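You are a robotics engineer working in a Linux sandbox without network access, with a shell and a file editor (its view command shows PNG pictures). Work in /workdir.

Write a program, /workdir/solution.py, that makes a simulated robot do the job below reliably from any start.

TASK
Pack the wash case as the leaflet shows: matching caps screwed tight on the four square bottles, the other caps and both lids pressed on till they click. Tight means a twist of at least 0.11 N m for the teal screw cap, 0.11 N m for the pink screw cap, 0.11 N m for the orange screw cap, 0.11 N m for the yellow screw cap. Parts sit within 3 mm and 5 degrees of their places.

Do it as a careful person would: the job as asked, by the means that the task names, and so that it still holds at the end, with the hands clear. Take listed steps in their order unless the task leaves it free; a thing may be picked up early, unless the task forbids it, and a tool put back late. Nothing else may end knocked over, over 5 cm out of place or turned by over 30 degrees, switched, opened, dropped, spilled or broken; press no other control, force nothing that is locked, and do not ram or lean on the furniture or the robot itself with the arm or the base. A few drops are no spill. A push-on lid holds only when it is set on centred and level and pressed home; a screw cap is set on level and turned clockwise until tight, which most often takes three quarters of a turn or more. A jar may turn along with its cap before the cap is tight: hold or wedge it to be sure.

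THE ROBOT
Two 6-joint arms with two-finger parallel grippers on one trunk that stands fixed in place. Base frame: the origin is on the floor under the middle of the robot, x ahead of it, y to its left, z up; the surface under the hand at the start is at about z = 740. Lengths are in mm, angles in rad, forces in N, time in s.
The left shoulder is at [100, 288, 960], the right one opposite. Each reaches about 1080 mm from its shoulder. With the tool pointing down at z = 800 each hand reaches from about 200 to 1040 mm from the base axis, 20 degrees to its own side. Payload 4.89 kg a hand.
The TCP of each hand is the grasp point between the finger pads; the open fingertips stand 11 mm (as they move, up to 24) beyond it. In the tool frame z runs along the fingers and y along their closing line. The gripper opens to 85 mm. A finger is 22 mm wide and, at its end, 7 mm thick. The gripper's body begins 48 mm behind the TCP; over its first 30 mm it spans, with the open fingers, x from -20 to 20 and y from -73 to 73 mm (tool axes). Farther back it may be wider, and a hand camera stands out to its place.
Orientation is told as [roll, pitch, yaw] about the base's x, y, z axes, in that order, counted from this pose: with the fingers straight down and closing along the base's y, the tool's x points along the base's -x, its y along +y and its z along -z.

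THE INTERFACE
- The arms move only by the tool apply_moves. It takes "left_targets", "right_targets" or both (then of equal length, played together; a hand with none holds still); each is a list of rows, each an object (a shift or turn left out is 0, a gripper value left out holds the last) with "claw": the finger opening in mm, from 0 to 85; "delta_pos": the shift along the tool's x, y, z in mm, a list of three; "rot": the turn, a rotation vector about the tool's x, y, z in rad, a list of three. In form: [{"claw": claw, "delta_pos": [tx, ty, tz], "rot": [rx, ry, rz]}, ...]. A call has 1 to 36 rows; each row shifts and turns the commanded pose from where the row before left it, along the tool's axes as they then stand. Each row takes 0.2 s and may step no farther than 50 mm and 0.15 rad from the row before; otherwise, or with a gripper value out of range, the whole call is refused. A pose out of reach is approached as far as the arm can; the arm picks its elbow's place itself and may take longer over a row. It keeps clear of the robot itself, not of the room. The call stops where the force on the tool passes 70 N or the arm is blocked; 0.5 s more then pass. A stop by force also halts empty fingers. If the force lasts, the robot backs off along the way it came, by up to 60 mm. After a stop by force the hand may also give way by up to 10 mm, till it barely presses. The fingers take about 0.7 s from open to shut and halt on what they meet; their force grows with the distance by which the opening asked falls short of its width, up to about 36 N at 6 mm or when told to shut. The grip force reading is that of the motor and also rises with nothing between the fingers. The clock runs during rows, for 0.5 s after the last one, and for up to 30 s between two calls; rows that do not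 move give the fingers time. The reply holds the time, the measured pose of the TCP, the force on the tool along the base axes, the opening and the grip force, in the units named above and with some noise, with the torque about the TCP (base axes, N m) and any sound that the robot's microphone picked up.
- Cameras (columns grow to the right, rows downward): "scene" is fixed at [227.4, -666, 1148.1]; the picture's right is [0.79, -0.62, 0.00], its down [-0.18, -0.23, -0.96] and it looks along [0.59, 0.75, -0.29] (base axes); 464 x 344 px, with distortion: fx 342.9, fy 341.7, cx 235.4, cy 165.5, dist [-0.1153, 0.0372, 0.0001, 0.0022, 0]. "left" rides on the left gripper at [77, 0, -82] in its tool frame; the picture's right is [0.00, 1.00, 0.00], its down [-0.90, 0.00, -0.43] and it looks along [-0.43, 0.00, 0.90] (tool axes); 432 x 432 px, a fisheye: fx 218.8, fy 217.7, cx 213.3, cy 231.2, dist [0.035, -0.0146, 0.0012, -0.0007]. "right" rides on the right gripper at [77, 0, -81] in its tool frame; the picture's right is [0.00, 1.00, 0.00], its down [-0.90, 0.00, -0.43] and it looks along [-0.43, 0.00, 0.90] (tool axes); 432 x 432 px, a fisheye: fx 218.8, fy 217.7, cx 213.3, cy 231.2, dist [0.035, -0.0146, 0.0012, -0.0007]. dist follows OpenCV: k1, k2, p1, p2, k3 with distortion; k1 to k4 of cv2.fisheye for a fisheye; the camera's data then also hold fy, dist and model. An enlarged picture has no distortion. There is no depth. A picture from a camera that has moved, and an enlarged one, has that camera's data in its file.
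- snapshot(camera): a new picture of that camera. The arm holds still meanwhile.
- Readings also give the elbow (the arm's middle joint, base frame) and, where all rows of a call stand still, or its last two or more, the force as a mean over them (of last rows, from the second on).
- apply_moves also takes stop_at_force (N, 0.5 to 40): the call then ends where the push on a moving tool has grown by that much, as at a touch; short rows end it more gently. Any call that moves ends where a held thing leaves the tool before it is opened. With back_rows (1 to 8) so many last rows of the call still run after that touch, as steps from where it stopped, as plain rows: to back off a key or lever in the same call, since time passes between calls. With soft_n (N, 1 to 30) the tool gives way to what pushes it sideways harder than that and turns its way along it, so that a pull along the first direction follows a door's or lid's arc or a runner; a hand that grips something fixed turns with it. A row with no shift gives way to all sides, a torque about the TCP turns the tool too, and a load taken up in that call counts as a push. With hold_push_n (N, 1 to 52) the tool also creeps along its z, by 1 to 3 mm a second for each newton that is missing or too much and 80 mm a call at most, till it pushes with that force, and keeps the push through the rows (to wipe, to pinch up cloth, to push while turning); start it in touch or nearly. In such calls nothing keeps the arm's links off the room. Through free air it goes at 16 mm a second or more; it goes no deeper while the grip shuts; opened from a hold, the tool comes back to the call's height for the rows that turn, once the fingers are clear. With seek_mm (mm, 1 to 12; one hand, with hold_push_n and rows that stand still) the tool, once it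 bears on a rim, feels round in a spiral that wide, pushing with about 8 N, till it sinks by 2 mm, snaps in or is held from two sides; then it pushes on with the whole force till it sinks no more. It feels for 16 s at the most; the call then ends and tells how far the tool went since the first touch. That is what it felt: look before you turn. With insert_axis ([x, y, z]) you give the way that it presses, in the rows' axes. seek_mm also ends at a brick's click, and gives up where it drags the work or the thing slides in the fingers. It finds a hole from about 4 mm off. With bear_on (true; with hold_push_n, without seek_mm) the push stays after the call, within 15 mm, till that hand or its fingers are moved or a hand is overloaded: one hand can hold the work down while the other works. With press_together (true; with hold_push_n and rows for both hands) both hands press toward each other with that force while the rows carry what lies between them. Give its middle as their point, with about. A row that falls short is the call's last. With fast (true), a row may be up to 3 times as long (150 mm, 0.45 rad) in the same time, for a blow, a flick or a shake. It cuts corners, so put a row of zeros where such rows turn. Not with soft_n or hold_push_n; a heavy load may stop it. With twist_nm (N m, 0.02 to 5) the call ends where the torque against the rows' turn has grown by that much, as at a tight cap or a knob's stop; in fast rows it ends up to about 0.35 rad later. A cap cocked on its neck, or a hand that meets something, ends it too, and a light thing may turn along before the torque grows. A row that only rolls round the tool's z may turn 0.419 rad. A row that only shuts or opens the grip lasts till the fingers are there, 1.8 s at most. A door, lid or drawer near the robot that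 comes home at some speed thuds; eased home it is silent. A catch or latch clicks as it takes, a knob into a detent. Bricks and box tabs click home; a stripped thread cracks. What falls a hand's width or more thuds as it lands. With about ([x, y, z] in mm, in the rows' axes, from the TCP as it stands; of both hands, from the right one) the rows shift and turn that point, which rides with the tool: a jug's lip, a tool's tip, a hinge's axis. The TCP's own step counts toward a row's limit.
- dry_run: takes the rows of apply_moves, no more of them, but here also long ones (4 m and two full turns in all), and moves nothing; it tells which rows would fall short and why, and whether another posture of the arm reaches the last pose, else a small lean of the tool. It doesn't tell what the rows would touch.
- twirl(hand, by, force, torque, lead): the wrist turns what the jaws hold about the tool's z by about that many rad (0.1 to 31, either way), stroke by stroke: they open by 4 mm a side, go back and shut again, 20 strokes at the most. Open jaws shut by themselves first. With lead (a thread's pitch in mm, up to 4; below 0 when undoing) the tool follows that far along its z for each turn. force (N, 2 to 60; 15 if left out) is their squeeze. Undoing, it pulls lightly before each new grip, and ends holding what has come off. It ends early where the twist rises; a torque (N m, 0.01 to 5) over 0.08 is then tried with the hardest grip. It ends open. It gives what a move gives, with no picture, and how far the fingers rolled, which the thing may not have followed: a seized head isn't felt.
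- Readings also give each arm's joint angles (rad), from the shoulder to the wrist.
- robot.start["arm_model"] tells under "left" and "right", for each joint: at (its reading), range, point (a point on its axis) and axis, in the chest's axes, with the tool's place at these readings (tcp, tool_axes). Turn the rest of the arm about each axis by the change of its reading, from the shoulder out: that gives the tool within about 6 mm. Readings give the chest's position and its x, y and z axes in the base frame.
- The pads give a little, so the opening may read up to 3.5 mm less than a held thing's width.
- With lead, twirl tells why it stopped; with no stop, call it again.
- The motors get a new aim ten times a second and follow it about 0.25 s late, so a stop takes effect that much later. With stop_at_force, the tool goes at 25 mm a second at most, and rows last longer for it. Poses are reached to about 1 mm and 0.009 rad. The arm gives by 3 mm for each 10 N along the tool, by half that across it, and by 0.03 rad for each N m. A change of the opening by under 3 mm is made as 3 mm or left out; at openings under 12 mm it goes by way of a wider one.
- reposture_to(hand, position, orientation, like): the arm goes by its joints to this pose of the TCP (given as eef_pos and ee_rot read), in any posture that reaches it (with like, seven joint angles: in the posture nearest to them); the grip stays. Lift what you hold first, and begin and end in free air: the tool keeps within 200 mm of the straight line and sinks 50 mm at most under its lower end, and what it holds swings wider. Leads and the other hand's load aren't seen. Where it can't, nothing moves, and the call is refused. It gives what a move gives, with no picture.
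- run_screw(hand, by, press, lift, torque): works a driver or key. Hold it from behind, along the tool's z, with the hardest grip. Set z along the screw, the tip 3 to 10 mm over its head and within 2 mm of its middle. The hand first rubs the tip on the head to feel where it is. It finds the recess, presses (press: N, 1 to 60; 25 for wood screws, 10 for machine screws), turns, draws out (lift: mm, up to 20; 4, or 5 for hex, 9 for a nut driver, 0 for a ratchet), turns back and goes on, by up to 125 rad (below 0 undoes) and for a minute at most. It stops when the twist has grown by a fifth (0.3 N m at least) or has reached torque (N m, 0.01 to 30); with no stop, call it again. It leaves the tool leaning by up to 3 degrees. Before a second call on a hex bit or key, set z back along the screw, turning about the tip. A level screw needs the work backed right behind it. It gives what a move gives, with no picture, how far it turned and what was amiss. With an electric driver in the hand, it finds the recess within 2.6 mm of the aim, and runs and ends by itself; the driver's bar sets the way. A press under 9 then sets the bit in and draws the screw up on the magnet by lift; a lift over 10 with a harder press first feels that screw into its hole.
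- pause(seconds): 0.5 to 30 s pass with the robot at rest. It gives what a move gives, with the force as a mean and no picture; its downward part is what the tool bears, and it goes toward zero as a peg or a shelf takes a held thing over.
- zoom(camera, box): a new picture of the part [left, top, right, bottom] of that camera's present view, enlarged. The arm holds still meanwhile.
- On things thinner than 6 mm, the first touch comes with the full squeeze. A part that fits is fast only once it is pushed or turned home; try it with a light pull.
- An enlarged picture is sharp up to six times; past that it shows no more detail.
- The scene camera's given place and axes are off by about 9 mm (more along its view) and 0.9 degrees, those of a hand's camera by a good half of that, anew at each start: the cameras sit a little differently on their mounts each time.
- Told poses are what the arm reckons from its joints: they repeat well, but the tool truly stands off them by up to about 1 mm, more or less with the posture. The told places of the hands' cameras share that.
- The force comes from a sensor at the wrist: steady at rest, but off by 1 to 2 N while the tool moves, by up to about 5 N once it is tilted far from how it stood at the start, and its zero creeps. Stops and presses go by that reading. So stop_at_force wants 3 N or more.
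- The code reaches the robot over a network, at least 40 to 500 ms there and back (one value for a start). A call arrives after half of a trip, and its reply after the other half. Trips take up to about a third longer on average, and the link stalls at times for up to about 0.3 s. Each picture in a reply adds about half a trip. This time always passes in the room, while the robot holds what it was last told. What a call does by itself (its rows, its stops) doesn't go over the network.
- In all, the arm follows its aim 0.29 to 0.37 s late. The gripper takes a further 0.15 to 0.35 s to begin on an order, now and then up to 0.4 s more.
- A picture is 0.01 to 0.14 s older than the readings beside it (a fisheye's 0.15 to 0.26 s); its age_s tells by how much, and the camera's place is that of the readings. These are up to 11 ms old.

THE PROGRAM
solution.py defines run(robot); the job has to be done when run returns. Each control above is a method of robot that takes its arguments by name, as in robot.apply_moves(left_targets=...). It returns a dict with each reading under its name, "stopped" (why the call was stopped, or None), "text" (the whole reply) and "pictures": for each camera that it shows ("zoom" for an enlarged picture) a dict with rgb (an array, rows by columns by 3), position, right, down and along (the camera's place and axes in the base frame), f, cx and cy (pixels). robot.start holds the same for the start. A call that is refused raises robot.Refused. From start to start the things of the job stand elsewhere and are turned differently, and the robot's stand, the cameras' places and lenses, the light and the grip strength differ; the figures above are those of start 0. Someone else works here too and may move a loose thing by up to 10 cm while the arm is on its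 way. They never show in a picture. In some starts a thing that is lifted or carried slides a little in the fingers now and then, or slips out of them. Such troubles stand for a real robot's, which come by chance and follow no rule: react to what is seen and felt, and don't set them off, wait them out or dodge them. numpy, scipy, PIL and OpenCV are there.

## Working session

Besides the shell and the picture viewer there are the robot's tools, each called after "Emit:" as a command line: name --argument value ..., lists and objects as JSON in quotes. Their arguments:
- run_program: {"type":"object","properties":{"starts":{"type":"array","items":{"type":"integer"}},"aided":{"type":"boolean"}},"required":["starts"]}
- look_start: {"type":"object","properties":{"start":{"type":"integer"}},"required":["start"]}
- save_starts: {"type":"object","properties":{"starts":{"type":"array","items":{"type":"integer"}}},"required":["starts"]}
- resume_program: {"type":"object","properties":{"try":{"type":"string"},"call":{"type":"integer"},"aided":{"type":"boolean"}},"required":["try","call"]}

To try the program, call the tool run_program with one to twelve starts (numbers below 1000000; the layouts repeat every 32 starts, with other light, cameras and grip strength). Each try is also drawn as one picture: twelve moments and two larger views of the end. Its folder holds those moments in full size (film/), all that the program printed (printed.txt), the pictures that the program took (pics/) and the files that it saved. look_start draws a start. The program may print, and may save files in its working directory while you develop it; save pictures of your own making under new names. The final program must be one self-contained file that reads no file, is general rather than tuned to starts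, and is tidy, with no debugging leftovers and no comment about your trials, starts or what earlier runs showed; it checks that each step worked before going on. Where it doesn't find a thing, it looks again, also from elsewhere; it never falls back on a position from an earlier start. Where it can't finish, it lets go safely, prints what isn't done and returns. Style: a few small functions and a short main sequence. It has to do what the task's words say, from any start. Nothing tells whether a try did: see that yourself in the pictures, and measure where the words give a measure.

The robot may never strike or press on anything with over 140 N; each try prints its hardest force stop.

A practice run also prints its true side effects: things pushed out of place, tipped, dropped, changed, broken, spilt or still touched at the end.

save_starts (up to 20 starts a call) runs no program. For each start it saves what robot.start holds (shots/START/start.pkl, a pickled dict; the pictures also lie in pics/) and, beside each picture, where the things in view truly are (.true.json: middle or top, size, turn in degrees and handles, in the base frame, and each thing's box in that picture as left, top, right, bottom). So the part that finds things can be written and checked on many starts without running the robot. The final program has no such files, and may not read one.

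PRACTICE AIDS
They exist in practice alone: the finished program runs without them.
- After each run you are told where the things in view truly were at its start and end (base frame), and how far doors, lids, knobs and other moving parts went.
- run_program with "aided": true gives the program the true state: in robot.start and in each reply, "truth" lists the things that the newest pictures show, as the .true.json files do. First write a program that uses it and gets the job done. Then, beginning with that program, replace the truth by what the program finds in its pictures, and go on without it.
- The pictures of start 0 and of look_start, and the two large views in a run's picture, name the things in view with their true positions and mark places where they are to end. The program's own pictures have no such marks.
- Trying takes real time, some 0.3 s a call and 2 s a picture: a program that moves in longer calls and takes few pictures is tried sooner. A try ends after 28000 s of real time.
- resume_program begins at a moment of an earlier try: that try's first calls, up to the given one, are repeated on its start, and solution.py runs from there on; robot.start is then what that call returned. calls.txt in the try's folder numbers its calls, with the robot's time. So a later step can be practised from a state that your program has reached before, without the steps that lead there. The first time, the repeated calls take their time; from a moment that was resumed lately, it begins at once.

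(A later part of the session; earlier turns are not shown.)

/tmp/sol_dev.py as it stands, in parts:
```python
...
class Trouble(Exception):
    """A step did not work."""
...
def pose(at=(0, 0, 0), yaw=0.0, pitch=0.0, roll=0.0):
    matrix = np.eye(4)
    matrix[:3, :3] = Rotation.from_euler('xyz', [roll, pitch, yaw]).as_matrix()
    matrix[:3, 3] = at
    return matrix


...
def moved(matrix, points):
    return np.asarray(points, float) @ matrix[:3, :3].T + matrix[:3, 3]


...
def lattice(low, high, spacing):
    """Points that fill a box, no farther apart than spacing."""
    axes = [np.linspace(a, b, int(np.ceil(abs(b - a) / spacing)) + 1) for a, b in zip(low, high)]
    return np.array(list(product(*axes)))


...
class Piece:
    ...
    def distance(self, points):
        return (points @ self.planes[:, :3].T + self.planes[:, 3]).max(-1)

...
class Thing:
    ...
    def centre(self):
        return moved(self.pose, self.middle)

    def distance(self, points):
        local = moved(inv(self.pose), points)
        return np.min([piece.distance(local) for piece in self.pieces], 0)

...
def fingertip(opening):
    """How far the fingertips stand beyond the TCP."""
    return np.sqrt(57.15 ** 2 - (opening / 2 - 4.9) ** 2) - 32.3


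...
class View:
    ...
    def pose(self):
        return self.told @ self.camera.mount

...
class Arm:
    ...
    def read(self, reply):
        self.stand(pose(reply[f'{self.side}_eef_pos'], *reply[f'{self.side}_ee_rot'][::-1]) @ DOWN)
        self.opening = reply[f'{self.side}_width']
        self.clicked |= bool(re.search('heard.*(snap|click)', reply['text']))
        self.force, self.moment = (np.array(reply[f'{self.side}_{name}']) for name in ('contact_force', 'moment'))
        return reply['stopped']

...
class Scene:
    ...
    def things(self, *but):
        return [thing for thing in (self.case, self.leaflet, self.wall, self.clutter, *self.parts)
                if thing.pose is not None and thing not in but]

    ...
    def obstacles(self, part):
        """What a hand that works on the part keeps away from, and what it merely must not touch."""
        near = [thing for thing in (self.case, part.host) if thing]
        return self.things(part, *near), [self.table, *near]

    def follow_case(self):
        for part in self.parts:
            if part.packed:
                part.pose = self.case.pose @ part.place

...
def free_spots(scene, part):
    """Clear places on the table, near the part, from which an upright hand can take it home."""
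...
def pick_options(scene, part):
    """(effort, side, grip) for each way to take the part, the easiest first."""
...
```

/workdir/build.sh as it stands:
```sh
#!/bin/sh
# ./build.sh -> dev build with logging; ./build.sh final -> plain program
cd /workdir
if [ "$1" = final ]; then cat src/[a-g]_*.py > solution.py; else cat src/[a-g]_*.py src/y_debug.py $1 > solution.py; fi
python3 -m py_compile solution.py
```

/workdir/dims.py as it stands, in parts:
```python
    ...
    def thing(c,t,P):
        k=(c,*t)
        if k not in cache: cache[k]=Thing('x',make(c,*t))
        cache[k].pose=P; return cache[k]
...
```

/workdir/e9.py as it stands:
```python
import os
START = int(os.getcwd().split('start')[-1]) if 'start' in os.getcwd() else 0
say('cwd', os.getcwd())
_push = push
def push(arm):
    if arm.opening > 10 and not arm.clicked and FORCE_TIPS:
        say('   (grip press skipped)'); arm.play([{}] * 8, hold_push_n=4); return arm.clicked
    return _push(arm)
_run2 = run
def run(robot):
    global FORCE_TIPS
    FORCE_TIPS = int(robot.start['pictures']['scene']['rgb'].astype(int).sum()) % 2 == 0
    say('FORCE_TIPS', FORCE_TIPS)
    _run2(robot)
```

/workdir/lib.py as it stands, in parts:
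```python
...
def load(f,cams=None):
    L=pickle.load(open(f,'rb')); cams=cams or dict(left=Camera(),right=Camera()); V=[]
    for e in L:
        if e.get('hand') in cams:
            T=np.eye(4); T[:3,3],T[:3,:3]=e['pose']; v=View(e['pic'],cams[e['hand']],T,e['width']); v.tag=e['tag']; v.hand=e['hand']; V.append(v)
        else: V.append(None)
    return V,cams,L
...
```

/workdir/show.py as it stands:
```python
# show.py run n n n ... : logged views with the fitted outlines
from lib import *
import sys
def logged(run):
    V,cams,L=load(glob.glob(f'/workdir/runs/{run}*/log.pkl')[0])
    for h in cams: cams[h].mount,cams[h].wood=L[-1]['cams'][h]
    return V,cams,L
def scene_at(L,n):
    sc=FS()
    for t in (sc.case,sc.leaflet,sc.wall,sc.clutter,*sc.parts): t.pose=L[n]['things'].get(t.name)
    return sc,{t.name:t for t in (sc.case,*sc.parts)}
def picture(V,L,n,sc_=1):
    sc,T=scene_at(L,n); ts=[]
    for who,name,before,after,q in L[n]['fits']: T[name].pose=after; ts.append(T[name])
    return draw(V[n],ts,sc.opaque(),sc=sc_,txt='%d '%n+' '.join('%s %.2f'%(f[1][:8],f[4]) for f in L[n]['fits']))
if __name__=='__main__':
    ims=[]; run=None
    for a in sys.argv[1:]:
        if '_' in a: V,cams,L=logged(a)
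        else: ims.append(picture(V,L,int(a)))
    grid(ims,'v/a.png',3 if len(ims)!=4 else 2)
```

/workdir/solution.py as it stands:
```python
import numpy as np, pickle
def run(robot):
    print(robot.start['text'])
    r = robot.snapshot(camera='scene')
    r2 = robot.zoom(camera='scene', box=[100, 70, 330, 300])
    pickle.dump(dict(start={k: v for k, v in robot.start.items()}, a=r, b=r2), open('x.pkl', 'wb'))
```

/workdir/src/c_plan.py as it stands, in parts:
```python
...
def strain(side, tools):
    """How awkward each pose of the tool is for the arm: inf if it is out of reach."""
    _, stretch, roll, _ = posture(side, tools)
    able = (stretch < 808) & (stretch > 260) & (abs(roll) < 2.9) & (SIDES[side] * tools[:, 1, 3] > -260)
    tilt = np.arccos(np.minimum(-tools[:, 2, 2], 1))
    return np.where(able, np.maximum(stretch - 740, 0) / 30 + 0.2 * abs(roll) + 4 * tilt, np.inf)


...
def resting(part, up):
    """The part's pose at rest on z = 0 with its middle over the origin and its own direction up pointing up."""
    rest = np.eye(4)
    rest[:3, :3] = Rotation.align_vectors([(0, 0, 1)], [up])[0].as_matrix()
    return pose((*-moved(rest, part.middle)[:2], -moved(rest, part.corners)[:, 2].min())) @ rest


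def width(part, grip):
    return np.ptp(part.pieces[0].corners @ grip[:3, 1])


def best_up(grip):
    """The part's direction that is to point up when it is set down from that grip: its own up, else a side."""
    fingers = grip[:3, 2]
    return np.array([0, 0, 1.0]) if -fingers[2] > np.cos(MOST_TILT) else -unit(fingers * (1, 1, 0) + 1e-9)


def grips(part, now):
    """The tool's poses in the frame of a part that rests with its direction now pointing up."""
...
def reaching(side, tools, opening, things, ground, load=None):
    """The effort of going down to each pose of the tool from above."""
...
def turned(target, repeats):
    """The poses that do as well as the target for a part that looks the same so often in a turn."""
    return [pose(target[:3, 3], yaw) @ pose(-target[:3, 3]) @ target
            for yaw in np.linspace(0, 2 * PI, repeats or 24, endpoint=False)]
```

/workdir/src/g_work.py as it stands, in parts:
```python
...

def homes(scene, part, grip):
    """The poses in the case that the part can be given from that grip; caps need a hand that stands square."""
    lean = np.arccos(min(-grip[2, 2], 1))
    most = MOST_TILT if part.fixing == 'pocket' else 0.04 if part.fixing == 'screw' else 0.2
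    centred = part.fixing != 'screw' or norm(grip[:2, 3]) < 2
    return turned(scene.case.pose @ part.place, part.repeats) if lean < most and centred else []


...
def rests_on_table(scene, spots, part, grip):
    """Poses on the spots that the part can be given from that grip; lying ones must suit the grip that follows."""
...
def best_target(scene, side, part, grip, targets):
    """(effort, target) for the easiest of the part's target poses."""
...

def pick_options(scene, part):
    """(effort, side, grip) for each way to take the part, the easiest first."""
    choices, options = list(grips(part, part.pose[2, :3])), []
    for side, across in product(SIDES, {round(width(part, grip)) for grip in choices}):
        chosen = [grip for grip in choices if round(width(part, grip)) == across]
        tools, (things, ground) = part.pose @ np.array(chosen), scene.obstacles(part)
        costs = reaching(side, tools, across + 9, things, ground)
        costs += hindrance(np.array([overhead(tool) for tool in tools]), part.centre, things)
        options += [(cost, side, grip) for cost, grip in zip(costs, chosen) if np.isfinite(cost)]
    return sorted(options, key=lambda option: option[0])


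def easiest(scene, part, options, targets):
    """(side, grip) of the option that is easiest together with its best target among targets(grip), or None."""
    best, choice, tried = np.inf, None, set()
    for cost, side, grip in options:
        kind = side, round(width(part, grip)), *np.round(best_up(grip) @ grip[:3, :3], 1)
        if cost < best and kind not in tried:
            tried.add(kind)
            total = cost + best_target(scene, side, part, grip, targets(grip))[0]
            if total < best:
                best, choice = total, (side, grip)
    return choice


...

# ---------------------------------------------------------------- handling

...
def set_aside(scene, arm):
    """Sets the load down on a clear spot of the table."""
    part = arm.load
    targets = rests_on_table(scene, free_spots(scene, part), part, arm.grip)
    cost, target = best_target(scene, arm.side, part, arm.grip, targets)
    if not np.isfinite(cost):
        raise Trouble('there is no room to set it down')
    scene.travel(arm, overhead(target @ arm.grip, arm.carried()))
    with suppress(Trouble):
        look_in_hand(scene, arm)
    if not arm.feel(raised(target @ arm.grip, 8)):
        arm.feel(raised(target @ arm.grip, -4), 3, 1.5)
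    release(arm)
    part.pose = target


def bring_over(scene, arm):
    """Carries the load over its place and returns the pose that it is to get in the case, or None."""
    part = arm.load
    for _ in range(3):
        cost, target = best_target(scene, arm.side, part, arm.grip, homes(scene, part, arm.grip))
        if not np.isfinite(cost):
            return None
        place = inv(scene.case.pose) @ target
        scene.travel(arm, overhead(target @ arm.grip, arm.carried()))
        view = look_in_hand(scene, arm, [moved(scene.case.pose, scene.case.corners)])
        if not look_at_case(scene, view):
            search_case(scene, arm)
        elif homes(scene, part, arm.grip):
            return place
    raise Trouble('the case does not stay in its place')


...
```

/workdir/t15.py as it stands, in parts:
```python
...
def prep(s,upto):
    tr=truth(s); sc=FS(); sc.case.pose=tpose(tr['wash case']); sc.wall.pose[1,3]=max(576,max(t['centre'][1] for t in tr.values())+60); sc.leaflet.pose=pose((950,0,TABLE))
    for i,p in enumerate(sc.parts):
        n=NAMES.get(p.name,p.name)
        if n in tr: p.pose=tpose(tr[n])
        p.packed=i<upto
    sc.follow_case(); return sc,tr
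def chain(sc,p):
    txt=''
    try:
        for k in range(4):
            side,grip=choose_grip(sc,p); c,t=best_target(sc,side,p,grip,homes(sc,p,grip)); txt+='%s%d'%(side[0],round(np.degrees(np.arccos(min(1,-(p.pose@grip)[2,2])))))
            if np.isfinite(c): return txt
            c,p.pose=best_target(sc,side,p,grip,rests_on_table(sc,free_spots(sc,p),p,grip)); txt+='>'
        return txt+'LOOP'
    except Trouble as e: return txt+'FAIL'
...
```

```bash
cd /workdir && cat > t27.py <<'E'
# planner check on the scenes that runs found
from show import *
from t15 import chain
for run in sys.argv[1:]:
    L=pickle.load(open(f'{run}/log.pkl','rb'))
    n=next(n for n,e in enumerate(L) if 'bottle' in e['tag']); sc,T=scene_at(L,n); out=[]; t0=time.time()
    ymax=max(p.centre[1] for p in sc.parts if p.pose is not None)
    for p in sc.parts:
        if p.pose is None: out.append('-'); continue
        if 'tube' in p.name and abs(p.pose[2,2])<.5:
            keep=p.pose; a=chain(sc,p); p.pose=keep@pose((0,0,p.height),roll=PI); out.append('[%s|%s]'%(a,chain(sc,p)))
        else: out.append(chain(sc,p))
        p.packed=True; sc.follow_case()
    print(run[5:],'%.0fs'%(time.time()-t0),'wall',sc.wall.pose[1,3],'ymax %.0f'%ymax,' '.join(out),flush=True)
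E
(python3 t27.py runs/016_* runs/017_start10[1256] runs/018_start10[347] > /tmp/a.txt 2>&1 & python3 t27.py runs/018_start10[89] runs/018_start11* > /tmp/b.txt 2>&1; wait); cat /tmp/a.txt /tmp/b.txt
```

```text
016_start100 12s wall 587.0 ymax 436 l0 l0 l0 r0 l0 r0 r15>l0 l0 l0 l0 l0 l0 l15 [l0>l45>l0|l45>l0] l0 l15>l0 r0
016_start26 9s wall 634.0 ymax 425 l0 l0 l0 r0 l0 l0 l0 l0 l0 r0 l0 l0 l0 [l45>l0|l45>l0] l0 r0 r0
017_start101 15s wall 635.0 ymax 491 l0 l15 l0 l15 l15>l0 l0 l0 l0 l0 l15 l0 l0 l0 [r0>l45>l0|r0>l45>l0] r15>l0 l0 r0
017_start102 8s wall 583.0 ymax 361 l0 l15 l0 r0 l0 l0 l0 r0 l0 r0 l0 l0 l0 [l45>l0|l0>l45>l0] l0 r0 r0
017_start105 10s wall 582.0 ymax 447 l0 l0 l15 l0 l0 l0 r0 r0 l0 l0 l0 l0 l0 [r0>l45>l0|l45>l0] l0 l0 r0
017_start106 14s wall 584.0 ymax 440 l0 l0 l0 l15 r0 r0 r0 l0 l0 r0 l0 l0 l0 [r0>r45>r0|r0>l45>r0] l0 r0 r0
018_start103 11s wall 583.0 ymax 433 l15 l0 l0 l15 l0 l0 r0 r0 l0 l0 l0 l30 r0 [l45>l0|l0>l45>l0] r0 r0 r0
018_start104 10s wall 687.0 ymax 450 l0 l0 l0 l0 l0 l0 l0 l0 l15 l30 l0 l0 l0 [l45>l0|l0>l45>l0] r15>l0 l0 r0>l0
018_start107 12s wall 683.0 ymax 529 l15 l0 l0 l0 r15>r0 l0 r0 l0 l0 l0 l0 l0 l0 [l45>l0|l0>l45>l0] l0 l0 r0
018_start108 12s wall 582.0 ymax 454 l15 l30 l0 l0 r15>r0 l15>l0 l0 l0 l0 l15 l15 l0 r0 [l45>l0|l0>l45>l0] l0 l0 r0
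018_start109 11s wall 684.0 ymax 498 l0 l0 l0 l0 l0 l0 l0 l0 l0 l0 l0 l0 l0 [l45>l0|l0>l45>l0] r15>l0 l0 r0
018_start110 10s wall 583.0 ymax 385 l15 l0 l0 l0 r0 l0 l0 l0 l0 l0 l0 l0 l0 [l45>l0|l0>l45>l0] l0 r0 r0
018_start111 12s wall 575.0 ymax 435 l0 l15 r0 r0 r0 l0 l0 r15>r0 l0 l0 l0 l0 l15 [l30>l45>l0|l45>l0] l15>l0 r0 r0
018_start112 14s wall 584.0 ymax 432 l15 l0 l0 l15 r0 l15>l0 l15>l0 r0 l0 l0 r0 l15 l0 [l0>r45>l0|l45>l0] l0 r0 r0
018_start113 10s wall 572.0 ymax 447 l0 l30 l0 l0 l0 l0 r0 r0 l0 l0 l0 r0 l0 [l45>l0|l0>l45>l0] l0 l0 r0
018_start114 18s wall 632.0 ymax 469 l0 l0 l0 l0 r0>l0 l15>l0 l15>l0 r15>r0 l0 l15 l15 l0 l0 [l45>l0|l0>l45>l0] l0 r15>l0 r0
018_start115 14s wall 582.0 ymax 408 l0 l0 l15 l0 r0 l15>l0 r0 l0 l0 l0 l0 l0 l0 [r45>l0|l0>r45>l0] l0 r0 r0
018_start116 8s wall 629.0 ymax 525 l0 l0 l0 l0 r0 l30>l0 r0 l0 l0 l0 l0 l0 l0 [r45>l0|r0>l45>l0] l0 r0 r0
```

```bash
cd /workdir && cat > t28.py <<'E'
from t15 import *
for s,c,yaw in ((3,(754,457),-95),(27,(883,451),-105),(13,(693,486),-86),(25,(984,221),6)):
    sc,tr=prep(s,13); p=sc.parts[13]; start=pose((*c,TABLE),np.radians(yaw))@resting(p,(1,0,0)); p.pose=start
    print(s,'axis',p.pose[:3,2].round(2),[(round(c,1),side,np.round((p.pose@g)[:3,2],2).tolist(),round(best_up(g)[2])) for c,side,g in pick_options(sc,p)], len(free_spots(sc,p)))
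    for w in (586,596,616): 
        sc.wall.pose[1,3]=w; p.pose=start; print('  ',w,chain(sc,p))
E
python3 t28.py
```

```text
3 axis [0.09 1.   0.  ] [(np.float64(2.4), 'left', [0.04, 0.5, -0.87], 0), (np.float64(3.5), 'left', [0.06, 0.7, -0.71], 0), (np.float64(3.9), 'left', [0.04, 0.5, -0.87], 0), (np.float64(5.6), 'left', [0.06, 0.7, -0.71], 0)] 10
   586 l15>l45>l0
   596 l15>l45>l0
   616 l15>l45>l0
27 axis [0.26 0.97 0.  ] [(np.float64(2.5), 'left', [0.13, 0.48, -0.87], 0), (np.float64(3.5), 'left', [0.18, 0.68, -0.71], 0), (np.float64(3.8), 'left', [0.13, 0.48, -0.87], 0), (np.float64(5.5), 'left', [0.18, 0.68, -0.71], 0)] 10
   586 l15>l45>l0
   596 l15>l45>l0
   616 l15>l45>l0
13 axis [-0.07  1.    0.  ] [(np.float64(2.4), 'left', [-0.03, 0.5, -0.87], 0), (np.float64(3.4), 'left', [-0.05, 0.71, -0.71], 0), (np.float64(3.9), 'left', [-0.03, 0.5, -0.87], 0), (np.float64(5.6), 'left', [-0.05, 0.71, -0.71], 0)] 10
   586 l30>l45>l0
   596 l30>l45>l0
   616 l15>l45>l0
25 axis [-0.99 -0.1   0.  ] [] 10
   586 FAIL
   596 l45>l45>l0
   616 l45>l45>l0
```

```bash
cd /workdir && python3 - <<'E'
s = open('src/g_work.py').read()
a, b = s.index('def homes('), s.index('def pick_options(')
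s = s[:a] + '''def best_target(scene, side, part, grip, targets, later=0):
    """(effort, target) for the easiest of the part's target poses; later is the effort that each brings after it."""
    costs = later + reaching(side, np.array(targets) @ grip, width(part, grip) + 8, *scene.obstacles(part),
                             moved(inv(grip), part.corners))
    return costs.min(), targets[costs.argmin()]


def suits(part, grip):
    """Whether the part can be made fast from that grip; caps need a hand that stands square."""
    lean = np.arccos(min(-grip[2, 2], 1))
    if part.fixing == 'screw':
        return lean < 0.04 and norm(grip[:2, 3]) < 2
    return lean < (MOST_TILT if part.fixing == 'pocket' else 0.2)


def best_home(scene, side, part, grip):
    """(effort, target) for putting the part into the case from that grip."""
    if not suits(part, grip):
        return np.inf, None
    return best_target(scene, side, part, grip, turned(scene.case.pose @ part.place, part.repeats))


def free_spots(scene, part):
    """Clear places on the table, near the part, from which an upright hand can take it home."""
    grip = pose((0, 0, part.tips + fingertip(30))) @ DOWN
    sides = [side for side in SIDES if best_home(scene, side, part, grip)[0] < 12] or SIDES
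    spots = lattice((420, -250, TABLE), (870, 470, TABLE), 30)
    gaps = np.min([thing.distance(spots + (0, 0, 10)) for thing in scene.things(part)], 0) - part.radius
    costs = np.min([strain(side, np.array([pose(spot + (0, 0, 160)) @ DOWN for spot in spots])) for side in sides], 0)
    costs += np.maximum(70 - gaps, 0) / 10 + norm(spots - part.centre, axis=1) / 200
    good = (spots[index] for index in np.argsort(costs) if np.isfinite(costs[index]) and gaps[index] > 15
            and any(best_target(scene, side, part, grip, turned(pose(spots[index]), 8))[0] < 4 for side in sides))
    return [spot for _, spot in zip(range(10), good)]


def best_rest(scene, side, part, grip, spots):
    """(effort, target) for setting the part down on one of the spots; lying, it must suit the grip that follows."""
    if not spots:
        return np.inf, None
    up, later = best_up(grip), 0
    targets = [target for spot in spots for target in turned(pose(spot) @ resting(part, up), 12)]
    if up[2] < 0.9:
        later = np.min([reaching(hand, np.array(targets) @ after, width(part, after) + 9, *scene.obstacles(part))
                        for after in grips(part, up) if best_up(after)[2] > 0.9 for hand in SIDES], 0)
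    return best_target(scene, side, part, grip, targets, later)


''' + s[b:]
a, b = s.index('def easiest('), s.index('# ---------------------------------------------------------------- handling')
s = s[:a] + '''def easiest(part, options, setting_down):
    """(side, grip) of the option that is easiest together with the effort setting_down(side, grip), or None."""
    best, choice, tried = np.inf, None, set()
    for cost, side, grip in options:
        kind = side, round(width(part, grip)), *np.round(best_up(grip) @ grip[:3, :3], 1)
        if cost < best and kind not in tried:
            tried.add(kind)
            total = cost + setting_down(side, grip)
            if total < best:
                best, choice = total, (side, grip)
    return choice


def choose_grip(scene, part):
    """(side, grip) for the way home; else to a spot where the part is more upright; else to any clear spot."""
    options = pick_options(scene, part)
    choice = easiest(part, options, lambda side, grip: best_home(scene, side, part, grip)[0])
    spots = [] if choice else free_spots(scene, part)
    for some in [option for option in options if best_up(option[2])[2] > min(part.pose[2, 2] + 0.2, 0.9)], options:
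        choice = choice or easiest(part, some, lambda side, grip: best_rest(scene, side, part, grip, spots)[0])
    if not choice:
        raise Trouble('no hand can get at it')
    return choice


''' + s[b:]
def rep(a, b):
    global s
    assert s.count(a) == 1, a; s = s.replace(a, b)
rep("""    targets = rests_on_table(scene, free_spots(scene, part), part, arm.grip)
    cost, target = best_target(scene, arm.side, part, arm.grip, targets)
""", """    cost, target = best_rest(scene, arm.side, part, arm.grip, free_spots(scene, part))
""")
rep("best_target(scene, arm.side, part, arm.grip, homes(scene, part, arm.grip))", "best_home(scene, arm.side, part, arm.grip)")
rep("elif homes(scene, part, arm.grip):", "elif suits(part, arm.grip):")
open('src/g_work.py', 'w').write(s)
for f in 't14.py', 't15.py':
    t = open(f).read()
    t = t.replace("best_target(sc,side,p,grip,homes(sc,p,grip))", "best_home(sc,side,p,grip)").replace("best_target(sc,side,p,grip,rests_on_table(sc,free_spots(sc,p),p,grip))", "best_rest(sc,side,p,grip,free_spots(sc,p))")
    open(f, 'w').write(t)
E
(for a in 0 1 2 3; do python3 t15.py $a > /tmp/t15_new_$a.txt 2>&1 & done; wait); cat /tmp/t15_new_*.txt | grep -o ">" | wc -l; grep -h "FAIL\|LOOP\|Error" /tmp/t15_new_*; cat /tmp/t15_new_*.txt | tr '|' '\n' | sed 's/^[0-9]* [0-9]*s//; s/[lr]//g; s/ //g' | sort | uniq -c | sort -rn | head -20
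```

```text
239
25 22s FAIL [[984.0, 221.0], 6, np.float64(576.0)] | l15>l45>l0 | l45>l0 | l45>l0 | l45>l0
     77 45>0
     53 0>45>0
     15 15>45>0
     12 30>45>0
      1 FAIL[[984.0,221.0],6,np.foat64(576.0)]
      1 45>45>0
```

```bash
cd /workdir && ./build.sh e9.py && python3 -c "
import ast,sys
src=open('solution.py').read(); ast.parse(src)" && python3 -m pyflakes solution.py 2>/dev/null | head
```

```text
(no output)
```

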